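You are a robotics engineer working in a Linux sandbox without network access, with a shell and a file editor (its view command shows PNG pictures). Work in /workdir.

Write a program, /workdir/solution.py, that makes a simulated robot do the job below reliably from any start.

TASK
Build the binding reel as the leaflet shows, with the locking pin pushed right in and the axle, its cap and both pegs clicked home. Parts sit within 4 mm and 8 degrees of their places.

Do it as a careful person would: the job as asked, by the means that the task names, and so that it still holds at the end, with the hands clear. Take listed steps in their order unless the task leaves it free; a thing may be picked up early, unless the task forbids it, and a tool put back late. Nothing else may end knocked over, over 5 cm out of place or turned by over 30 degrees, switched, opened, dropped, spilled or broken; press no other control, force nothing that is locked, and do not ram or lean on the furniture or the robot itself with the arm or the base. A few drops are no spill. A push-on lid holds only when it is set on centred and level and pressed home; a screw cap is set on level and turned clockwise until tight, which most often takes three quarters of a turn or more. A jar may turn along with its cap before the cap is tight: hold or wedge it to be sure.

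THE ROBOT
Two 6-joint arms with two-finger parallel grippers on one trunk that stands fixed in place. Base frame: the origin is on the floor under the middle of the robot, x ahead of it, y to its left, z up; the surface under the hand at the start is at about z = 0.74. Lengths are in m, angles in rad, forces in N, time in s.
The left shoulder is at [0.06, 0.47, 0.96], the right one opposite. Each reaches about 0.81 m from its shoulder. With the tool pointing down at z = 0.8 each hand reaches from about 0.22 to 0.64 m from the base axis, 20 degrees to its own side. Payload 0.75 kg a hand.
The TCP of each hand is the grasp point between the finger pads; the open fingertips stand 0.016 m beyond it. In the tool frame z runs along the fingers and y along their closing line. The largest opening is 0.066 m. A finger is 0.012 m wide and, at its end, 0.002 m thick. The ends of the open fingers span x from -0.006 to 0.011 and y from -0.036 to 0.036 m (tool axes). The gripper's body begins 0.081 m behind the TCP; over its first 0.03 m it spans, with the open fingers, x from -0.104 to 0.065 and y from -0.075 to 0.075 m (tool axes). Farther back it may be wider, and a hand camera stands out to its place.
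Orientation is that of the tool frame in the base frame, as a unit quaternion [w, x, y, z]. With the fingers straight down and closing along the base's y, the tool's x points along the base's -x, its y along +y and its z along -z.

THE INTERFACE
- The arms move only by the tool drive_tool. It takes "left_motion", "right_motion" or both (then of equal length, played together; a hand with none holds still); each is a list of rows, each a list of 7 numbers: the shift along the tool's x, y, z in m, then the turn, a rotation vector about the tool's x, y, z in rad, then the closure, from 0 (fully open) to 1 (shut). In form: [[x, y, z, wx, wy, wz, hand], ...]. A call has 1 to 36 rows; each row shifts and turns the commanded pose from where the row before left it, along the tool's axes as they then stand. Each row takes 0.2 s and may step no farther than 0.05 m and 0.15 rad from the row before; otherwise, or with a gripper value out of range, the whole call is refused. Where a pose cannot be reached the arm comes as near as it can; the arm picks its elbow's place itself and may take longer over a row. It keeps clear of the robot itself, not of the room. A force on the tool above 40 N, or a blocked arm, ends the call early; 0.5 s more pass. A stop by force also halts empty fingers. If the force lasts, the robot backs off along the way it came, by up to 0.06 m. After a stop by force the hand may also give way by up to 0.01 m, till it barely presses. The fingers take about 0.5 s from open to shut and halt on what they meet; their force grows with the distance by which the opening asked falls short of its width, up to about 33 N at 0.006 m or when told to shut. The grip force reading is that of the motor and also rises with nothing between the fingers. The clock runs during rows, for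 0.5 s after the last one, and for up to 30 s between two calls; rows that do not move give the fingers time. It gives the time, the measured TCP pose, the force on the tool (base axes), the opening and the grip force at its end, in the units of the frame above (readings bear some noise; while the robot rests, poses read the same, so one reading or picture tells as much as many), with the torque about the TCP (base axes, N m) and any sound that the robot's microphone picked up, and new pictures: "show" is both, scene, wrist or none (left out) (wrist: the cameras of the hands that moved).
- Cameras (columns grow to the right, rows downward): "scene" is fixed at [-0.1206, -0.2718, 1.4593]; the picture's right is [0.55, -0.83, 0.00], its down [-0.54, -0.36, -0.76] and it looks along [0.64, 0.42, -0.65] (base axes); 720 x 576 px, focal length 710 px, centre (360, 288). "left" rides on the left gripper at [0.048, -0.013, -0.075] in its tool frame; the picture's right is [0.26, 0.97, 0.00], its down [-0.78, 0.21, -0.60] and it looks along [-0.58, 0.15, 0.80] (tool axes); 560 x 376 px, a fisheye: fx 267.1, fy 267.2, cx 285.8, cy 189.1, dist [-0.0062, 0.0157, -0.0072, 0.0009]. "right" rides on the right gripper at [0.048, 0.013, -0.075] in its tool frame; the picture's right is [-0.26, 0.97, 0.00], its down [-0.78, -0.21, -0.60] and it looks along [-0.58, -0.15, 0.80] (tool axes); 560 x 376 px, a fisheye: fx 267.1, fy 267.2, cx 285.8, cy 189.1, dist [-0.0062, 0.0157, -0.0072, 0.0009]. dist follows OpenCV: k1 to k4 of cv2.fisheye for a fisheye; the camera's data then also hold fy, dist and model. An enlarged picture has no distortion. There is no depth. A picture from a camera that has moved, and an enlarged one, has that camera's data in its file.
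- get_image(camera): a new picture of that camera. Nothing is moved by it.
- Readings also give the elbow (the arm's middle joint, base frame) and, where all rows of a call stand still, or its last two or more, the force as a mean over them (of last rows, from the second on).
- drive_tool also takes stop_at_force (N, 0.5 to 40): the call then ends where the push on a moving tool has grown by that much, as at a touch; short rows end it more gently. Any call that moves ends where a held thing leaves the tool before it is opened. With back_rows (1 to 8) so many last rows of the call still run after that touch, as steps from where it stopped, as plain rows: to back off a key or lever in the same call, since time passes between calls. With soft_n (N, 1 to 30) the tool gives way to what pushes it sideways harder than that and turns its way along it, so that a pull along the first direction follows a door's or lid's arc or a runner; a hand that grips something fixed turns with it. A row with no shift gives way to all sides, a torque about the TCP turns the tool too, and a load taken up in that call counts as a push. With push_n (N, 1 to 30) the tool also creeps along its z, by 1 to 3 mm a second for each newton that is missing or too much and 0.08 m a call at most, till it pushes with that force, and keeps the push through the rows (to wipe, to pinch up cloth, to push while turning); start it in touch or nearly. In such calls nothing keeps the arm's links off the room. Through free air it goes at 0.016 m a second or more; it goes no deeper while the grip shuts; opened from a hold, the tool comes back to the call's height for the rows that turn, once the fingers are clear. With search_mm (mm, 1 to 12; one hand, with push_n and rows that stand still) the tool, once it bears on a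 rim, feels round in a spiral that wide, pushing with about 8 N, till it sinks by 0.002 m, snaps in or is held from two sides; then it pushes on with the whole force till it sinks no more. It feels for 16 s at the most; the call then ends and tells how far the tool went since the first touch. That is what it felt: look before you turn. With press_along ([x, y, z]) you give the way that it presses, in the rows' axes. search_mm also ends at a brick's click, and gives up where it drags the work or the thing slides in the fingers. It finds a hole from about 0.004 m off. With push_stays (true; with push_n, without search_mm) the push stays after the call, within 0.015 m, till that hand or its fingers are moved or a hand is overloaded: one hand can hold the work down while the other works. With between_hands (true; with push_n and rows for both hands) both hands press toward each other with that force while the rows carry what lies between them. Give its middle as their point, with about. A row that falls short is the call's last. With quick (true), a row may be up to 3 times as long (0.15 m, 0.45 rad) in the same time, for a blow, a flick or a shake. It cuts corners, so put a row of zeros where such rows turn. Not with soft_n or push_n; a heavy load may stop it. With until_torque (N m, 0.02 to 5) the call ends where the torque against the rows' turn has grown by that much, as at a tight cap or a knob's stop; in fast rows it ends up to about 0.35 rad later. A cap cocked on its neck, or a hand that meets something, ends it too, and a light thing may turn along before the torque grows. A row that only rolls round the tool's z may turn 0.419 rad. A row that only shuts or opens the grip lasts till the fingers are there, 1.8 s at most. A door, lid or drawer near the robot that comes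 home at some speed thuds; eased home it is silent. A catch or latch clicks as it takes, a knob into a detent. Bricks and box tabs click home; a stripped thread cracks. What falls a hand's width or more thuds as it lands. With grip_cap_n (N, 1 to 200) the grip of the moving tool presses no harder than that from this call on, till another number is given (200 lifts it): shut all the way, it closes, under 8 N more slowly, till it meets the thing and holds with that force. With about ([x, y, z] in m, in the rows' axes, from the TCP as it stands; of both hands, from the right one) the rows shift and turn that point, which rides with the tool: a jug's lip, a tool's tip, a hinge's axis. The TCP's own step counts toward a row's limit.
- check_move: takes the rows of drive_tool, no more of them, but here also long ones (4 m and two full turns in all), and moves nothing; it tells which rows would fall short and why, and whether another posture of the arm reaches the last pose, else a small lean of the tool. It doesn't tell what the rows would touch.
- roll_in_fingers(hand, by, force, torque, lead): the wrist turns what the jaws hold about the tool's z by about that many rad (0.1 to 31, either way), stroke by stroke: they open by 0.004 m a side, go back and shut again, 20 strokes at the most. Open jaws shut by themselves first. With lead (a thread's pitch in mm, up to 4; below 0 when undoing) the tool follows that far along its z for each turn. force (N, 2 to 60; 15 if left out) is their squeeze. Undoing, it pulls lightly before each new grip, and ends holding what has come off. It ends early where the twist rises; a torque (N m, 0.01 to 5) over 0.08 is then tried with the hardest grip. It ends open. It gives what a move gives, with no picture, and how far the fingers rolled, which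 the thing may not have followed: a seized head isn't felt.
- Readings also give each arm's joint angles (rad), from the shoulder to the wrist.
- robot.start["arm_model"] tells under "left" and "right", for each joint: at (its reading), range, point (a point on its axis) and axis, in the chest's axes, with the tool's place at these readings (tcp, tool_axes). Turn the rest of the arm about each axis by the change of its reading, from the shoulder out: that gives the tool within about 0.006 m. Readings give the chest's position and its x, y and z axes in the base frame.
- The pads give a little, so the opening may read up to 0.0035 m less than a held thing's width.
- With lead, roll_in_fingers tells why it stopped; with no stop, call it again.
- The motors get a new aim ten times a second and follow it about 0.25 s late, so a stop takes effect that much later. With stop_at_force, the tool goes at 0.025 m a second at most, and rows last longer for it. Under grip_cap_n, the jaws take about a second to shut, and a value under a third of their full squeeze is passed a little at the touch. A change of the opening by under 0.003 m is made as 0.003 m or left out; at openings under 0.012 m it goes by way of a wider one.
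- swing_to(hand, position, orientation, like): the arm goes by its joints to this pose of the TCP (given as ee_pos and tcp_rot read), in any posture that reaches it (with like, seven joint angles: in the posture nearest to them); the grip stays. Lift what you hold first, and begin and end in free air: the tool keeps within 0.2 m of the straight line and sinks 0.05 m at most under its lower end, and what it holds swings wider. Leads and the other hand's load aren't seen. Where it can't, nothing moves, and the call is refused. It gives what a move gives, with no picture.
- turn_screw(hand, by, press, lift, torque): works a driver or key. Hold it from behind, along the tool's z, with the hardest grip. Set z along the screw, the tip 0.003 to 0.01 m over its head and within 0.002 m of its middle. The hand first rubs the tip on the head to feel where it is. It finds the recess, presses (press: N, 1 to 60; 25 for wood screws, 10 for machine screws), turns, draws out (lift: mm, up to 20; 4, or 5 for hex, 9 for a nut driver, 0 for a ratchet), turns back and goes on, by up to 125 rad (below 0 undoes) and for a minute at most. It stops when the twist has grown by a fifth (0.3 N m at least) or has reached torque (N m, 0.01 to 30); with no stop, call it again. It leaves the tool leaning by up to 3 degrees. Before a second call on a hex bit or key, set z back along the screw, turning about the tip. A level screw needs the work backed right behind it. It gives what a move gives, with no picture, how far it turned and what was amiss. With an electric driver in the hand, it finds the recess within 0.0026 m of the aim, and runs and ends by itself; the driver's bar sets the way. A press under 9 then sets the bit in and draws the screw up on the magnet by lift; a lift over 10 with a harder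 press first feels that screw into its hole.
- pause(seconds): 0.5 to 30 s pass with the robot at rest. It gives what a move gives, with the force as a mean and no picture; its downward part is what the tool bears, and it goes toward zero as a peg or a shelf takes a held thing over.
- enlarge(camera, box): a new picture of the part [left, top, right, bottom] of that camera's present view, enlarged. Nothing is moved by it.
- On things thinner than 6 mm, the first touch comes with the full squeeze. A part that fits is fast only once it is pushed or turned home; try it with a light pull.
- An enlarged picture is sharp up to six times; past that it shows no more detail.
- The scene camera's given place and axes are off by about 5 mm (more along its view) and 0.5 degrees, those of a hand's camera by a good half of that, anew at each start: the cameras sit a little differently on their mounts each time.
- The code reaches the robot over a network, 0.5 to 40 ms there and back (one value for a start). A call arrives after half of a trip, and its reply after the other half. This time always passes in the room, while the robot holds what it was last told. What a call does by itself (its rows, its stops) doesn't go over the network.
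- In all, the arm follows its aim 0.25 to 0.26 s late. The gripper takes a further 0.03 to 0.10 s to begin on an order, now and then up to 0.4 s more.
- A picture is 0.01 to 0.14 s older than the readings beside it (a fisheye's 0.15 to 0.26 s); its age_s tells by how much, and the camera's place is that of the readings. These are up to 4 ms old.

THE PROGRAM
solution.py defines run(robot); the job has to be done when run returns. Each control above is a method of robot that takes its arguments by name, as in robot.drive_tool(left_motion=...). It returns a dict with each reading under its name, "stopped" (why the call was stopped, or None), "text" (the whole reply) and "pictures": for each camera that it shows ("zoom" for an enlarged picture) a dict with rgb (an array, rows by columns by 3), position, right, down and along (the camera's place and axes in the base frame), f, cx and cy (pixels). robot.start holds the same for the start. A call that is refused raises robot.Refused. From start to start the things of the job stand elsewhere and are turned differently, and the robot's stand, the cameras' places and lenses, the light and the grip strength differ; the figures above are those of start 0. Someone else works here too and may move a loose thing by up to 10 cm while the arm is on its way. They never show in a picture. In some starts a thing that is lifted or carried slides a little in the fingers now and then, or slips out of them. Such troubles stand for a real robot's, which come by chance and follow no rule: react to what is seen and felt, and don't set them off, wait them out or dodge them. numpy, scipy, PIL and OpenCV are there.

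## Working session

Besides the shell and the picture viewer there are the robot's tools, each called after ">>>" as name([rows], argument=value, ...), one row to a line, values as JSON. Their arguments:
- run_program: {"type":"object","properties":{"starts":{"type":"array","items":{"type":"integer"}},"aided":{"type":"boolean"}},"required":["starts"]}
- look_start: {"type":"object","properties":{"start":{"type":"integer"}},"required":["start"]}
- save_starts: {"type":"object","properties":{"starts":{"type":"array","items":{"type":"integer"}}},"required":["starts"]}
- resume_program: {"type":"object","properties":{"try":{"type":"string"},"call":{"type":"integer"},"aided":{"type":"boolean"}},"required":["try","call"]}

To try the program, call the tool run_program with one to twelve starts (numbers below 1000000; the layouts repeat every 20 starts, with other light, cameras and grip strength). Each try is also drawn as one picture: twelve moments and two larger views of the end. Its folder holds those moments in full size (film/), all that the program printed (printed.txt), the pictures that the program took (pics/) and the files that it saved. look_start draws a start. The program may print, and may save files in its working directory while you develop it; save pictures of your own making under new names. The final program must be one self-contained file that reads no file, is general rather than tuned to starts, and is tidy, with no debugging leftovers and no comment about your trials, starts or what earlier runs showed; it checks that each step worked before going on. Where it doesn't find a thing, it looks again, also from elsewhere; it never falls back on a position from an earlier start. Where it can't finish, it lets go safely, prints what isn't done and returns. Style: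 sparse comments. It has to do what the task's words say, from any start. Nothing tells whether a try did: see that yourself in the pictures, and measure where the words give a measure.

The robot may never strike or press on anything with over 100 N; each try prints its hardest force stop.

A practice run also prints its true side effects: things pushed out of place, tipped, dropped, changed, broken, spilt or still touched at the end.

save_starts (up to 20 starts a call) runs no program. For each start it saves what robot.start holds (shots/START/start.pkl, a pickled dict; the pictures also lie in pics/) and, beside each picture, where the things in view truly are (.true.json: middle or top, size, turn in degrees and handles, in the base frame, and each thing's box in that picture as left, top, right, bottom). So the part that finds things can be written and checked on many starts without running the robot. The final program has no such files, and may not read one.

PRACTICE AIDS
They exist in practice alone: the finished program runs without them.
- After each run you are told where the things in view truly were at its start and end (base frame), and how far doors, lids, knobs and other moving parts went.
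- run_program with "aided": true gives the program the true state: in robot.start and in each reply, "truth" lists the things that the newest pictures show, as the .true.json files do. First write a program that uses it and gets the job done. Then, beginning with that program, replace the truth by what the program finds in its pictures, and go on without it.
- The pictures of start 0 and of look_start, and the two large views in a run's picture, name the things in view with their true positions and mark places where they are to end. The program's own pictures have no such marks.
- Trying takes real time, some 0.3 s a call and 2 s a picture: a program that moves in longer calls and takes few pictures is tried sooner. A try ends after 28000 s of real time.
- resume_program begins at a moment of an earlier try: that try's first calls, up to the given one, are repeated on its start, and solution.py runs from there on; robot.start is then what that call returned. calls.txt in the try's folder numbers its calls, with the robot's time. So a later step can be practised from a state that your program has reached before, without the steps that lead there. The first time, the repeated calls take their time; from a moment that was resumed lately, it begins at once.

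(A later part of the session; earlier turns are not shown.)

```bash
cd /workdir; cat src/job.py
```

```text
NOWHERE = pose((0.39, 0.2, -1))
LOOKOUTS = [np.array([x, y, TABLE]) for x in (0.36, 0.54) for y in np.arange(-0.25, 0.7, 0.22)]


def distance(A, B):
    return np.linalg.norm(apart(A, B) * (1, 1, 1, 0.12, 0.12, 0.12))


class Job:
    def __init__(self, robot):
        self.robot, self.world = robot, World(robot.start)
        self.eyes = Eyes(robot, self.world)
        self.arms = {hand: Arm(robot, self.world, hand) for hand in SIDE}
        self.width, self.worker, self.found, self.passes, self.tried = {}, "left", None, 0, []
        for name in (*SUPPORTS, *PARTS):
            self.world.put(name, None, NOWHERE, doubt(1, 1))
        for name, part in PARTS.items():
            if part.cradle is not None:
                self.world.put(name, part.tray, part.cradle,
                               carried(doubt((1.5, 1.5, 0.5), (1, 1, 4)), pose(R=part.cradle[:3, :3].T)))

    def holds(self, hand):
        return any(self.world.parent[name] == hand for name in PARTS)

    def rest_joints(self, hand):
        return self.world.joints_for(hand, aim((0.3, 0.47 * SIDE[hand] - 0.05, 1.04), -Z, Y))

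    def route(self, hand, path):
        arm = self.arms[hand]
        arm.haven = None
        arm.follow(path, 0.6 if self.holds(hand) else 1)
        arm.haven = arm.pose

    def travel(self, hand, q, alone=False):
        """Move through free air; if there is no direct way, the other arm makes room and this one goes by its rest."""
        for mover in (None, hand) if alone else (None, OTHER[hand], hand):
            path = mover and Room(self.world, mover).route(self.rest_joints(mover))
            if path:
                self.route(mover, path)
            free = Room(self.world, hand, skip=SHAPES).clearance(q, 0.04, -0.02) > 0.02 or mover or alone
            path = free and Room(self.world, hand).route(q)
            if path:
                return self.route(hand, path)
        raise Trouble(f"no free way for the {hand} arm")

    def go(self, hand, T):
        self.travel(hand, self.arms[hand].joints(T))

    def park(self, hand, alone=False):
        if np.abs(self.arms[hand].q - self.rest_joints(hand)).max() > 0.1:
            self.travel(hand, self.rest_joints(hand), alone)

    def open(self, hand, gap):
        """Set the opening of empty fingers, where there is room for it."""
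        arm = self.arms[hand]
        if gap > arm.gap + 0.004 and Room(self.world, hand, gap).clearance(arm.q) < 0.01:
            self.park(hand)
        arm.grip(gap)

    def spot(self, name):
        return at(self.world.pose(name), SHAPES[name].middle), SHAPES[name].radius * 1.1 + 0.008

    def vantage(self, target, distance, shapes=(), way=-Z, hands=SIDE):
        """Bring a camera, if it can be that of a free hand, to look at a point about that way; gives the hand."""
        for hand in sorted(hands, key=lambda hand: (self.holds(hand), SIDE[hand] * (0.06 - target[1]))):
            if np.linalg.norm(self.arms[OTHER[hand]].pose[:2, 3] - target[:2]) < 0.3:
                self.park(OTHER[hand])
            if not self.holds(hand) and self.arms[hand].gap < 0.05:
                self.open(hand, OPENING)
            path = plan_view(self.world, hand, target, distance, shapes, lambda sight: max(sight @ way, 0.05) ** 2)
            if path:
                self.route(hand, path)
                return hand

    def make_sure(self, name):
        """Find a thing once more from close by."""
        for way in (-Z, unit(X - Z)):
            middle, radius = self.spot(name)
            hand = self.vantage(middle, 0.32 if name in SUPPORTS else 0.17, [name], way)
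            if hand:
                self.eyes.look(hand, [other for other in SUPPORTS if other != name and self.world.pose(other)[2, 3] > 0])
                if self.eyes.confirm(hand, name, middle, radius):
                    return True
        return False

    def search(self, name, near):
        """Look for a thing with the scene camera, then with the hands' cameras, first near a point and then all over."""
        print("SEARCH", name, near)
        for hand in SIDE:
            self.park(hand)
        world, near, old, tried = self.world, np.r_[near[:2], TABLE], self.world.pose(name), []
        targets = [near] + sorted(LOOKOUTS, key=lambda target: np.linalg.norm(target - near))
        views = [(near, unit(way)) for way in (Y - Z, -Y - Z, X - Z)]
        for view in [None, (near, -Z), *[(target, -Z) for target in targets[1:3]], *views, *[(t, -Z) for t in targets[3:]]]:
            camera = self.vantage(view[0], 0.3, way=view[1]) if view else "scene"
            sightings = self.eyes.sightings(camera, name, *field_for(world, name)) if camera else []
            for T in [world.pose(camera + " camera") @ seen.pose for seen in sightings[:1 if view is None else 2]]:
                if all(np.linalg.norm(at(T, SHAPES[name].middle) - other) > 0.02 for other in tried):
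                    tried.append(at(T, SHAPES[name].middle))
                    self.eyes.suppose(name, T)
                    if self.make_sure(name):
                        self.found = name
                        return
                    world.put(name, None, old, doubt(1, 1))
        raise Trouble(f"the {name} is nowhere to be seen")

    def survey(self):
        """Find the trays, the base and the bar. Seeing them from several sides also measures the arms' errors."""
        for hand in SIDE:
            self.arms[hand].grip(OPENING)
            self.eyes.calibrate(hand)
        for name, y in (("green tray", -0.1), ("red tray", 0.5), ("base", 0.2)):
            self.search(name, (0.45, y))
        self.eyes.look("scene", SUPPORTS)
        for hand in ("right", "left"):
            if self.vantage(self.spot("base")[0], 0.32, ["base"], unit(-SIDE[hand] * Y - 0.7 * Z), [hand]):
                self.eyes.look(hand, SUPPORTS)
        self.search("bar", self.spot("red tray")[0])
        self.park("left")
        self.eyes.look("scene", SUPPORTS)

    def slide_base(self):
        """Push the base round with the fingertips, to where both hands can work on it."""
        world = self.world
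        for _ in range(40):
            goal, B = base_station(world), world.pose("base")
            rooms = {hand: Room(world, hand) for hand in SIDE}
            print("base off", apart(B, goal)[[0, 1, 5]] * MM[[0, 1, 5]], round(station_rating(rooms, B), 2), round(station_rating(rooms, goal), 2))
            if (distance(B, goal) < 0.035 and self.askew() < 0.25
                    and station_rating(rooms, B) > min(station_rating(rooms, goal) - 0.12, 0.7)):
                return
            plan = plan_shove(world, goal, [hand for hand in SIDE if not self.holds(hand)])
            if not plan:
                break
            try:
                self.shove(*plan)
            except Trouble as trouble:
                self.recover(trouble)
                self.search("base", self.spot("base")[0])
        if self.askew() > 0.45:
            raise Trouble("the base won't go where both hands reach it")

    def askew(self):
        return abs(wrap(yaw_of(self.world.pose("base")) - 3.02))

    def shove(self, shove, hand, T):
        world, arm, B = self.world, self.arms[hand], self.world.pose("base")
        self.park(OTHER[hand])
        arm.grip(0)
        self.go(hand, pose(spatial(-0.012 * track(*planar(B), shove, 0)[1], 0.05)) @ T)
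        world.loosen("base", doubt((1, 1, 0), (0, 0, 0.5)))
        if not self.eyes.look(hand, ["base"]) and not self.eyes.look("scene", ["base"]):
            raise Trouble("the base isn't where it was")
        T, (place, yaw) = level(world.pose("base")) @ inv(level(B)) @ T, planar(world.pose("base"))
        begin, ahead = track(place, yaw, shove, 0)
        arm.line(pose(spatial(-0.012 * ahead)) @ T)
        arm.line(T, 0.3)
        drag, part = BASE_DRAG / np.hypot(1, (np.conj(shove.point) * shove.force).imag / BASE_RADIUS), 0
        for _ in range(10):
            wanted = min(part + 0.012 / shove.length, 1)
            point, ahead = track(place, yaw, shove, wanted)
            goal = pose(spatial(point - begin)) @ T
            stopped = arm.press([(goal, spatial(drag * ahead))], TIP, 0.2)["stopped"]
            lag = (at(goal, TIP) - at(arm.pose, TIP)) @ spatial(ahead)
            travel = (np.conj(ahead) * (track(place, yaw, shove, wanted + 1e-3)[0] - point)).real * 1e3
            part, drag = wanted - lag / travel, drag + np.clip(lag / 0.006, -1, 2)
            print("    step", round(wanted, 2), "lag", round(lag * 1000, 1), "z", round((at(arm.pose, TIP)[2] - TABLE) * 1000), "drag", round(drag, 1), self.robot.last[hand + "_contact_force"])
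            if stopped or drag > 16 or (1 - part) * travel < 0.004:
                break
        print("  shove", hand, np.round(shove, 3), T[:3, 2], "part", round(part, 2), "strain", round(strain(hand, point, ahead), 2))
        place, yaw = shoved(place, yaw, shove, max(part, 0))
        world.put("base", None, flat(place.real, place.imag, TABLE, yaw), doubt((7, 7, 0.3), (0.1, 0.1, 4)))
        arm.line(pose(spatial(-0.01 * ahead)) @ arm.pose)
        arm.leave(raised(arm.pose, 0.06))
        if not any("base" in self.eyes.look(camera, ["base", *OWNER], firm=0.4) for camera in (hand, "scene")):
            raise Trouble("the base didn't slide as expected")
        print("  miss", step_of(flat(place.real, place.imag, TABLE, yaw), world.pose("base"))[[0, 1, 5]] * MM[[0, 1, 5]], "of", np.degrees(wrap(yaw - yaw_of(B))).round())

    def look_at(self, camera, name, spot=None):
        """Look at a part together with what carries or takes it; gives the names of those that were seen."""
        names = [name]
        while names[0] != "base":
            names.insert(0, PARTS[names[0]].host)
        return self.eyes.look(camera, names, [spot or self.spot(name)])

    def gripping(self, hand):
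        return abs(self.world.gap[hand] - self.width[hand]) < 0.0035

    def check_grip(self, hand, name):
        if not self.gripping(hand):
            raise Slip(f"the {name} isn't in the fingers")

    def fetch(self, name):
        """Take a part from where it lies, or out of the other hand."""
        world, giver = self.world, self.world.parent[name]
        if giver in SIDE:
            choice = Choices(world, name).hand_over()[1]
            if not choice:
                raise Trouble(f"the {name} can't be passed from hand to hand")
            self.go(giver, choice[0])
            hand, (grasp, width, slack, _) = OTHER[giver], choice[1]
        else:
            choice = Choices(world, name, self.tried).pick(world.pose(name))[1]
            if not choice:
                raise Trouble(f"the {name} lies where the fingers can't take it")
            hand, (grasp, width, slack, _) = choice
            self.park(OTHER[hand])
        print("fetch", name, "from", giver, hand, (world.pose(name) @ grasp)[:3, 2])
        arm, self.width[hand] = self.arms[hand], width - 0.001
        self.open(hand, width + (min(slack, 0.014) if giver in SIDE else slack))
        self.go(hand, world.pose(name) @ grasp @ along(-standoff(name, grasp)))
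        if giver in SIDE:
            world.shake(name)
            self.eyes.look(giver, [name], [self.spot(name)])
        seen = self.eyes.look(hand, [giver] * (giver in SUPPORTS) + [name], [self.spot(name)])
        if name not in seen and self.found != name and giver not in SIDE:
            return self.search(name, self.spot(name)[0])
        if giver not in SIDE and Choices(world, name).access(hand, [choice[1]], world.pose(name))[0] < -0.02:
            print("  replan")
            return
        self.found, T = None, world.pose(name) @ grasp
        if slack == SNUG:
            up = world.pose(name)[:3, 2] * np.sign(world.pose(name)[2, 2])
            self.tried.append(T)
            arm.line(pose(0.009 * up) @ T, 0.3)
            arm.trim(pose(0.0055 * up) @ T, TIP, 0.0007)
            arm.press([(pose(0.002 * up) @ T, 0 * Z), (T, -4 * up)], TIP)
        else:
            arm.line(T @ along(-0.004), 0.3)
            arm.trim(T, TIP, 0.001, tries=6)
        arm.grip(0)
        print("  gap", arm.gap, "off", step_of(T, arm.pose) * MM)
        if not self.gripping(hand):
            arm.grip(max(arm.gap, width) + min(slack, 0.014))
            world.loosen(name, 9 * world.play(name))
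            raise Slip(f"the fingers missed the {name}")
        world.attach(name, hand)
        tips = grasp @ pose(TIP)
        world.loosen(name, carried(doubt((1.5, 3, 1.5), (4, 3, 4)), tips))
        centred = np.linalg.inv(carried(doubt((50, 0.4, 50), (1.5, 50, 1.5)), tips))
        world.observe(hand, name, Fit(inv(grasp), centred, np.zeros(6), 1, 1, 0))
        if giver in SIDE:
            arm.haven = None
            self.arms[giver].grip(self.width[giver] + 0.008)
            self.arms[giver].leave(self.arms[giver].pose @ along(-0.06))
        else:
            arm.leave(raised(arm.pose, 0.05))
        self.check_grip(hand, name)
        self.eyes.look(hand, [name], [self.spot(name)])
        print("  in hand", step_of(inv(grasp), world.local[name]) * MM)

    def hold_down(self, hand, target):
        """Press the base on the table with shut fingertips, so that it stands a push from the side."""
        arm = self.arms[hand]
        arm.grip(0)
        T, path = plan_hold_down(self.world, hand, target)
        if not path:
            raise Trouble("no room to hold the base down")
        print("hold down", at(inv(self.world.pose("base")) @ T, TIP), T[:3, 2])
        self.route(hand, path)
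        arm.line(raised(T, 0.003), 0.3)
        for force in (4, 9, 13, 17, 21):
            if arm.press([(raised(T, -0.002), -Z * force)], TIP)[hand + "_contact_force"][2] > 19:
                break
        print("  holding", self.robot.last[hand + "_contact_force"], apart(arm.pose, T) * MM)
        return arm

    def spin(self, name):
        """How a part is turned about its line, where that matters."""
        seat = self.world.pose(PARTS[name].host) @ place_on_host(name, PARTS[name].place)
        return spun((name == "crank disc") * yaw_of(inv(seat) @ self.world.pose(name)))

    def assume(self, name, proud):
        """Take it that a part is on the line to its seat, that far out."""
        part = PARTS[name]
        seat = place_on_host(name, part.place) @ self.spin(name)
        self.world.put(name, part.host, seat @ along(proud), doubt((0.4, 0.4, 2), (1, 1, 8 if name in WHEELS else 0.5)))
        self.world.shake("base", part.host, *["post"] * (part.host == "axle"))
        for other in WHEELS:
            if self.world.parent[other] == part.host and other != name and self.proud(other) > proud + 0.001:
                self.world.local[other] = self.world.local[other] @ along(proud - self.proud(other))

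    def proud(self, name):
        """How far a part stands out from its seat."""
        return (inv(place_on_host(name, PARTS[name].place)) @ self.world.local[name])[2, 3]

    def review(self, name):
        """See where on its line a part is that has been let go of; tells whether it is there at all."""
        if [camera for camera in (self.worker, "scene") if name in self.look_at(camera, name)]:
            return True
        believed, (middle, radius) = self.proud(name), self.spot(name)
        for way in (-Y - Z, X - Z, Y - Z):
            hand = self.vantage(middle, 0.17, [name], unit(way))
            if hand and name in self.look_at(hand, name):
                return True
            pics = hand and self.eyes.shoot(hand, [(middle, radius + PARTS[name].stroke / 2)])
            for proud in np.arange(0, PARTS[name].stroke, 0.008) if hand else ():
                self.assume(name, proud)
                if self.eyes.measure(hand, pics, name):
                    return True
            self.assume(name, believed)
        return False

    def lose(self, name):
        near = self.spot(name)[0]
        self.world.put(name, None, NOWHERE, doubt(1, 1))
        self.search(name, near)

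    def recover(self, trouble=None):
        """Take both hands back to free air."""
        if trouble:
            print(f"Trying again: {trouble}.")
        for arm in self.arms.values():
            try:
                arm.relax()
                if arm.haven is not None:
                    arm.leave(arm.haven)
            except Trouble:
                arm.haven = None

    def take_stock(self, name):
        """Look afresh at the base, at what it carries and at the part whose turn it is."""
        self.search("base", self.spot("base")[0])
        built = self.world.family("base")
        self.world.shake(*built)
        self.eyes.look("scene", built, [self.spot("base")])
        if self.world.parent[name] in (None, *OWNER):
            self.lose(name)

    def next_step(self, name, count, pushes):
        """Do what a part needs next; tells whether it is home."""
        world, part, parent = self.world, PARTS[name], self.world.parent[name]
        if parent in SIDE and not self.gripping(parent):
            self.lose(name)
        elif parent in SIDE:
            score, place = plan_place(world, parent, name, Grasp(inv(world.local[name]), world.gap[parent]))
            print("place", name, round(score, 2), score > 0 and (world.pose("base") @ place @ inv(world.local[name]))[:3, 2])
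            if score > 0:
                Fitting(self, parent, name, place).run(count)
            else:
                self.passes += 1
                if self.passes > 4:
                    raise Trouble(f"neither hand can bring the {name} to its place")
                self.fetch(name)
        elif world.pose(name)[2, 3] < 0:
            self.lose(name)
        elif parent != part.host:
            self.fetch(name)
        elif not self.review(name):
            self.lose(name)
        else:
            proud = self.proud(name)
            print("  proud", proud * 1000, step_of(place_on_host(name, part.place), world.local[name]) * MM, world.clicks > count)
            if name in CLICKS:
                home = world.clicks > count
            else:
                home = proud < (0.03 if name == "roll" else 0.0015 + 0.0005 * len(pushes))
            if home:
                return True
            if len(pushes) > 6:
                raise Trouble(f"the {name} won't go home")
            pushes.append(proud)
            Push(self, name).run(count)

    def mount(self, name):
        count, pushes, troubles, self.passes, self.tried = self.world.clicks, [], [], 0, []
        for _ in range(50):
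            try:
                if self.next_step(name, count, pushes):
                    return
            except Trouble as trouble:
                troubles.append(str(trouble))
                if troubles.count(str(trouble)) > (10 if isinstance(trouble, Slip) else 2):
                    raise
                self.recover(trouble)
                if troubles.count(str(trouble)) == 2 and not isinstance(trouble, Slip):
                    self.take_stock(name)
        raise Trouble(f"the {name} won't go home")

    def put_down(self, hand, name):
        arm = self.arms[hand]
        score, T = plan_put_down(self.world, hand, name)
        if score > 0:
            self.go(hand, raised(T, 0.05))
            arm.line(T, 0.2)
            arm.grip(arm.gap + 0.012)
            self.world.attach(name, None)
            arm.leave(raised(arm.pose, 0.06))

    def finish(self):
        """Lay down what is still held and take the hands out of the way."""
        for hand in SIDE:
            try:
                for name in PARTS:
                    if self.world.parent[name] == hand:
                        self.put_down(hand, name)
                self.park(hand)
            except Trouble as trouble:
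                print(f"The {hand} hand stays where it is: {trouble}.")


def run(robot):
    job, undone = Job(robot), list(PARTS)
    try:
        job.survey()
        job.slide_base()
        while undone:
            job.mount(undone[0])
            undone.pop(0)
    except (Trouble, robot.Refused) as trouble:
        print(f"Giving up: {trouble}. Not in place: {', '.join(undone)}.")
        job.recover()
    job.finish()
```

```bash
cd /workdir; cat src/fitting.py; cat src/arm.py
```

```text
CLICKS = "axle", "cap", "first peg", "second peg"
CIRCLE = np.exp(1j * np.linspace(0, 2 * np.pi, 9))


class Thrust:
    """One hand moving a part along the line that leads to its seat."""

    def __init__(self, job, hand, name, place):
        self.job, self.world, self.arm, self.hand, self.name = job, job.world, job.arms[hand], hand, name
        self.part, self.local, job.worker = PARTS[name], place_on_host(name, place), hand

    @property
    def seat(self):
        return self.world.pose(self.part.host) @ self.local

    @property
    def off(self):
        """Where the point that bears the force is from its last place, in the seat's axes."""
        return at(inv(self.seat) @ self.arm.pose, self.point) - at(self.grasp, self.point)

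    def tool(self, P):
        return self.seat @ P @ self.grasp

    def press(self, steps):
        """Take the part through (pose, force along its way) steps."""
        self.arm.press([(self.tool(P), -self.seat[:3, 2] * force) for P, force in steps], self.point)
        print("  press", round(steps[-1][0][2, 3] * 1000, 1), steps[-1][1], "off", self.off * 1000, "F", self.job.robot.last[self.hand + "_contact_force"] @ self.seat[:3, :3], "W" * (len(steps) > 5))

    def advance(self, depth):
        """Go on to that distance from the seat in light steps; tells whether the part got there."""
        stuck = 0
        while (before := self.off[2]) > depth + 0.0015:
            if stuck > 3:
                return False
            if stuck:
                self.press(self.coax(before - 0.002, stuck))
            else:
                self.press([(along(max(before - 0.005, depth)), 1.5)])
            stuck = 0 if before - self.off[2] > 0.0012 else stuck + 1
        return True

    def click(self, count):
        """Press ever harder, and then rock the part too, till more than `count` clicks have been heard."""
        if self.name not in CLICKS or self.world.clicks > count:
            return
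        helper = self.name in BRACED and self.job.hold_down(OTHER[self.hand], self.seat[:3, 3])
        # The post leans back under a push, which tilts the axle's hole upward.
        rocking = spatial(0.035 * np.r_[CIRCLE, 0]) + 0.02 * np.cross(Z, self.seat[2, :3])
        for step, force in enumerate((4, 7, 9, 11, 11, 13, 16, 19, 22, 25)):
            leans = rocking if step > 3 else [0 * Z]
            self.press([(pose(Z * (self.off[2] - 0.0015), rot(lean)), force) for lean in leans])
            if self.world.clicks > count or self.off[2] < -0.014:
                break
        self.arm.relax()
        if helper:
            helper.relax()
            helper.leave(helper.haven)
            self.job.park(helper.hand, alone=True)


class Push(Thrust):
    """Shut fingertips pushing a part the rest of its way."""

    point = TIP

    def __init__(self, job, name):
        place = PARTS[name].place @ job.spin(name)
        score, (hand, self.grasp) = plan_push(job.world, name, job.world.pose(PARTS[name].host) @ place_on_host(name, place))
        print("push", name, hand, round(score, 2))
        if score <= 0:
            raise Trouble(f"no room to push the {name} home")
        super().__init__(job, hand, name, place)

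    def coax(self, depth, level):
        return [(along(depth), 1.5 + 1.2 * level)]

    def run(self, count):
        job = self.job
        job.park(OTHER[self.hand])
        self.arm.grip(0)
        job.go(self.hand, self.tool(along(job.proud(self.name) + 0.03)))
        job.look_at(self.hand, self.name)
        # A part that stands askew is met at its end, and drawn into line only under pressure.
        in_line, end = self.grasp, Z * at(self.grasp, TIP)[2]
        self.grasp = pose(at(inv(self.seat) @ self.world.pose(self.name), end) * (1, 1, 0)) @ in_line
        self.arm.trim(self.tool(along(job.proud(self.name) + 0.005)), TIP, 0.001, self.seat[:3, 2])
        self.advance(-0.002)
        self.grasp = in_line
        self.click(count)
        job.assume(self.name, max(self.off[2], 0))
        self.arm.leave(self.tool(along(self.off[2] + 0.035)))


class Fitting(Thrust):
    """One hand putting the part that it holds into its place."""

    def __init__(self, job, hand, name, place):
        super().__init__(job, hand, name, place)
        self.nose, self.cameras = Z * SHAPES[name].corners[:, 2].min(), ["scene", hand]

    @property
    def grasp(self):
        return inv(self.world.local[self.name])

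    @property
    def point(self):
        return at(self.world.local[self.name], self.nose)

    @property
    def mouth(self):
        return at(self.seat, self.nose + Z * self.part.stroke)

    def look(self, cameras):
        """How many of these cameras saw the part, or what takes it, if that is fewer."""
        self.job.check_grip(self.hand, self.name)
        self.world.shake(self.name)
        middle = (self.mouth + at(self.world.pose(self.name), self.nose)) / 2
        radius = max(0.035, np.abs(SHAPES[self.name].corners[:, :2]).max() * 1.25)
        seen = [self.job.look_at(camera, self.name, (middle, radius)) for camera in cameras]
        return min(sum(name in names for names in seen) for name in (self.name, self.part.host))

    def coax(self, depth, level):
        return [(pose(p), 1.5 + 0.5 * level) for p in spatial(0.001 * (level + 0.3) * np.r_[CIRCLE, 0], depth)]

    def entry(self, height):
        """The part's pose before its hole. The post's foot has no lead-in, so it goes in by one corner."""
        return self.cornered(0.0022, height, 1) if self.name == "post" else along(self.part.stroke + height)

    def cornered(self, inset, height, lean):
        corner = np.array([0.012, 0.02, 0])
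        tilt = rot(np.array([-0.065, 0.11, 0]) * lean)
        return pose(corner + (-inset, -inset, self.part.stroke + height), tilt) @ pose(-corner)

    def call_helper(self):
        """Bring the other hand's camera to where it sees what this hand's camera can't."""
        other, axis = OTHER[self.hand], self.seat[:3, 2]
        first = unit(self.mouth - self.world.pose(self.hand + " camera")[:3, 3])
        blind = unit(first - axis * (first @ axis))
        path = plan_view(self.world, other, self.mouth, 0.17, [self.name, self.part.host],
                         lambda sight: 0.1 + np.linalg.norm(np.cross(sight, blind)) ** 2)
        if path:
            self.job.route(other, path)
            self.cameras = [other, "scene", self.hand]

    def line_up(self):
        for _ in range(4):
            seen = self.look(self.cameras)
            if seen < 2 and len(self.cameras) < 3:
                self.call_helper()
                seen = self.look(self.cameras)
            if not seen:
                return False
            miss = self.off - at(self.entry(0.003), self.nose) + self.nose
            print("  miss", miss * 1000, step_of(self.seat @ self.entry(0), self.world.pose(self.name))[3:] * 57.3, seen)
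            if np.hypot(*miss[:2]) < 0.0012 and abs(miss[2]) < 0.0025:
                break
            left = self.arm.trim(self.tool(self.entry(0.003)), self.point, 0.0006, self.seat[:3, 2])
            print("  trim", left * 1000)
            if np.linalg.norm(miss) < 0.008 and left < 0.0014:
                break
        return True

    def engage(self):
        """Lead the part a little way into its hole; tells whether it went."""
        stroke = self.part.stroke
        if self.name == "post":
            self.press([(self.cornered(0.0022, -0.002, 1), 0.5)])
            self.press([(self.cornered(-0.003, -0.004, 1), 1.5)])
            self.press([(self.cornered(-0.002, -0.006, 0.6), 2), (self.cornered(-0.001, -0.009, 0.2), 2)])
        else:
            self.press([(along(stroke), 0), (along(stroke - 0.002), 0.5)])
        if not self.advance(stroke - 0.008):
            return False
        self.look([self.hand])
        print("  engaged", self.off * 1000)
        return self.off[2] < stroke - 0.003 and np.hypot(*self.off[:2]) < 0.005

    def release(self):
        arm, back = self.arm, standoff(self.name, self.grasp)
        depth = max(self.off[2], 0)
        arm.relax()
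        arm.grip(self.job.width[self.hand] + 0.009)
        self.job.assume(self.name, depth)
        arm.haven = arm.pose @ along(-back)
        arm.leave(arm.haven)

    def run(self, count):
        """Put the part in and let go of it."""
        job, short = self.job, SHORT.get(self.name, 0)
        job.go(self.hand, self.tool(self.entry(0.03)))
        if not self.look([self.hand]) and not self.look(["scene"]):
            self.call_helper()
            if not self.look(self.cameras[:1]) and not self.look(self.cameras):
                job.search("base", job.spot("base")[0])
                job.slide_base()
                raise Trouble(f"the {self.name} and its place couldn't be seen together")
        for attempt in range(4):
            self.arm.line(self.tool(self.entry(0.007)), 0.3)
            if attempt == 1:
                self.call_helper()
            if self.line_up() and self.engage() and (self.advance(short) or self.off[2] < short + 0.005):
                break
        else:
            raise Trouble(f"the {self.name} won't go in")
        try:
            if not short:
                self.press([(along(self.off[2] - 0.003), 3)])
            self.click(count)
        finally:
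            self.release()


OPENING = 0.066
# For each joint: N m/rad, and in rad the usual and greatest lag by friction, the lag at rest and the least step.
STIFFNESS = np.array([64, 200, 170, 52, 90, 6.0])
SLACK = np.array([2.5, 13, 5, 3, 4.5, 4]) / 1000
BAND = np.array([4.5, 18, 11, 7, 7, 7]) / 1000
SAG = np.array([0, -8, 0, 0, -4, 0]) / 1000
JUMP = np.array([2.5, 2.5, 2.5, 5, 5, 6]) / 1000


class Trouble(Exception):
    pass


class Slip(Trouble):
    pass


class Arm:
    """Drives one arm by its joints and makes up for their friction and give."""

    def __init__(self, robot, world, hand):
        self.robot, self.world, self.hand = robot, world, hand
        self.aim, self.closure, self.haven = self.q.copy(), 0.0, None

    @property
    def q(self):
        return self.world.q[self.hand]

    @property
    def pose(self):
        return self.world.pose(self.hand)

    @property
    def gap(self):
        return self.world.gap[self.hand]

    def joints(self, T):
        q = self.world.joints_for(self.hand, T)
        if q is None:
            raise Trouble(f"the {self.hand} hand can't reach that far")
        return q

    def drive(self, aims=(), rest=0, pace=1.0, **options):
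        rows, last = [], self.aim
        for goal in aims:
            reach = np.abs(jacobian(self.hand, last)[:3] * (goal - last)).sum() / 0.05 + np.abs(goal - last).sum() / 0.15
            path = [fk(self.hand, q) for q in np.linspace(last, goal, int(3 * reach / pace) + 2)]
            begin = path[0]
            for T, after in zip(path[1:], path[2:] + [None]):
                d = None if after is None else step_of(begin, after) / pace
                if d is None or np.linalg.norm(d[:3]) > 0.045 or np.linalg.norm(d[3:]) > 0.14:
                    rows.append([*map(float, step_of(begin, T)), self.closure])
                    begin = T
            last = goal
        rows += [[0.0] * 6 + [self.closure]] * rest
        self.aim = last.copy()
        for i in range(0, len(rows), 36):
            reply = self.robot.drive_tool(**{self.hand + "_motion": rows[i:i + 36]}, **options)
            self.world.read(reply)
            if "out of reach" in reply["text"]:
                self.aim = self.q + SAG
                raise Trouble(f"the {self.hand} arm fell short")
            if reply["stopped"]:
                self.aim = self.q.copy()
                break
        return reply

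    def follow(self, path, pace=1.0, tries=4):
        """Move through free air along these joint angles."""
        way = np.clip((path[-1] - [self.q, *path][max(len(path) - 4, 0)]) / 0.01, -1, 1)
        lags = [SAG + SLACK * np.clip((b - a) / 0.005, -1, 1) for a, b in zip([self.q, *path], path)]
        gap, reply = self.gap, self.drive(np.add(path, lags), 1, pace)
        if reply["stopped"]:
            if "left the tool" not in reply["stopped"]:
                raise Trouble(f"the {self.hand} arm was stopped: {reply['stopped']}")
            # A thing held by its rim may be reported lost while the fingers still have it.
            if not tries or abs(self.gap - gap) > 0.002:
                raise Slip(f"the {self.hand} hand lost its load")
            reached = np.argmin(np.linalg.norm(np.subtract(path, self.q), axis=1))
            return self.follow(path[min(reached + 1, len(path) - 1):], pace, tries - 1)
        # The robot's own aim is not told, so the lag that shows corrects what is believed of it.
        excess = self.aim - self.q - lags[-1]
        self.aim -= np.where(np.abs(way) == 1, excess - np.clip(excess / 2, -0.003, 0.003), 0)

    def line(self, T, pace=0.5):
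        start = self.pose
        d = apart(T, start)
        n = int(max(np.linalg.norm(d[:3]) / 0.02, np.linalg.norm(d[3:]) / 0.1)) + 1
        self.follow([self.joints(nudged(start, d * i / n)) for i in range(1, n + 1)], pace)

    def leave(self, T):
        """End a piece of close work at a pose in free air."""
        self.line(T, 0.3)
        self.haven = None

    def trim(self, T, point, within, loose=None, tries=10):
        """Bring a point of the tool to where it is at pose T, moving only joints whose least step helps."""
        if np.linalg.norm(apart(T, self.pose) * (1, 1, 1, 0.1, 0.1, 0.1)) > 0.008:
            self.line(T, 0.3)
        weight = np.diag([1, 1, 1, 0.04, 0.04, 0.04])
        if loose is not None:
            weight[:3, :3] -= 0.7 * np.outer(loose, loose)
        boost = np.zeros(6)
        for _ in range(tries):
            error = weight @ apart(T @ pose(point), self.pose @ pose(point))
            if np.linalg.norm(error) < within:
                break
            J = jacobian(self.hand, self.q + self.world.offsets[self.hand])
            J[:3] += np.cross(J[3:].T, self.pose[:3, :3] @ point).T
            J = weight @ J
            best = np.inf, None
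            for chosen in (np.arange(1, 64)[:, None] >> np.arange(6) & 1) > 0:
                step = np.zeros(6)
                step[chosen] = np.linalg.lstsq(np.vstack([J[:, chosen], 0.01 * np.eye(6)[chosen][:, chosen]]),
                                               np.r_[error, np.zeros(chosen.sum())], None)[0]
                step = np.sign(step) * np.maximum(np.abs(step), JUMP)
                cost = ((error - J @ step) ** 2).sum() + ((J * JUMP * 0.6 * chosen) ** 2).sum()
                best = min(best, (cost, step), key=lambda pair: pair[0])
            step, before = best[1], self.q
            way = np.sign(step)
            resting = self.q + SAG + np.clip(self.aim - self.q - SAG, -0.5 * SLACK, 0.5 * SLACK)
            self.drive([np.where(way, self.q + step + SAG + way * SLACK + boost * (boost * way > 0), resting)], 1)
            self.aim = self.q + SAG + np.clip(self.aim - self.q - SAG, -BAND, BAND)
            boost = np.where(way * (self.q - before) < 0.4 * np.abs(step), boost * (boost * way > 0) + way * 0.002, 0)
            boost = np.clip(boost, SLACK - BAND - 0.002, BAND - SLACK + 0.002)
        return np.linalg.norm(weight @ apart(T @ pose(point), self.pose @ pose(point)))

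    def give(self, force, point=(0, 0, 0), torque=(0, 0, 0)):
        """How far the joints' aims must lead for the tool to exert this force and torque."""
        torque = torque + np.cross(self.pose[:3, :3] @ point, force)
        return jacobian(self.hand, self.q + self.world.offsets[self.hand]).T @ np.r_[force, torque] / STIFFNESS

    def press(self, steps, point, pace=0.15, **options):
        """Go through (pose, force) steps, bearing with that force at a point of the tool."""
        aims, last = [], self.q
        for T, force in steps:
            q = self.joints(T)
            aims.append(q + SAG + SLACK * np.clip((q - last) / 0.003, -1, 1) + self.give(force, point))
            last = q
        return self.drive(aims, 1, pace, **options)

    def relax(self):
        return self.drive([self.q + SAG], 1)

    def grip(self, gap):
        self.closure = float(np.clip(1 - gap / OPENING, 0, 1))
        return self.drive(rest=3)
```

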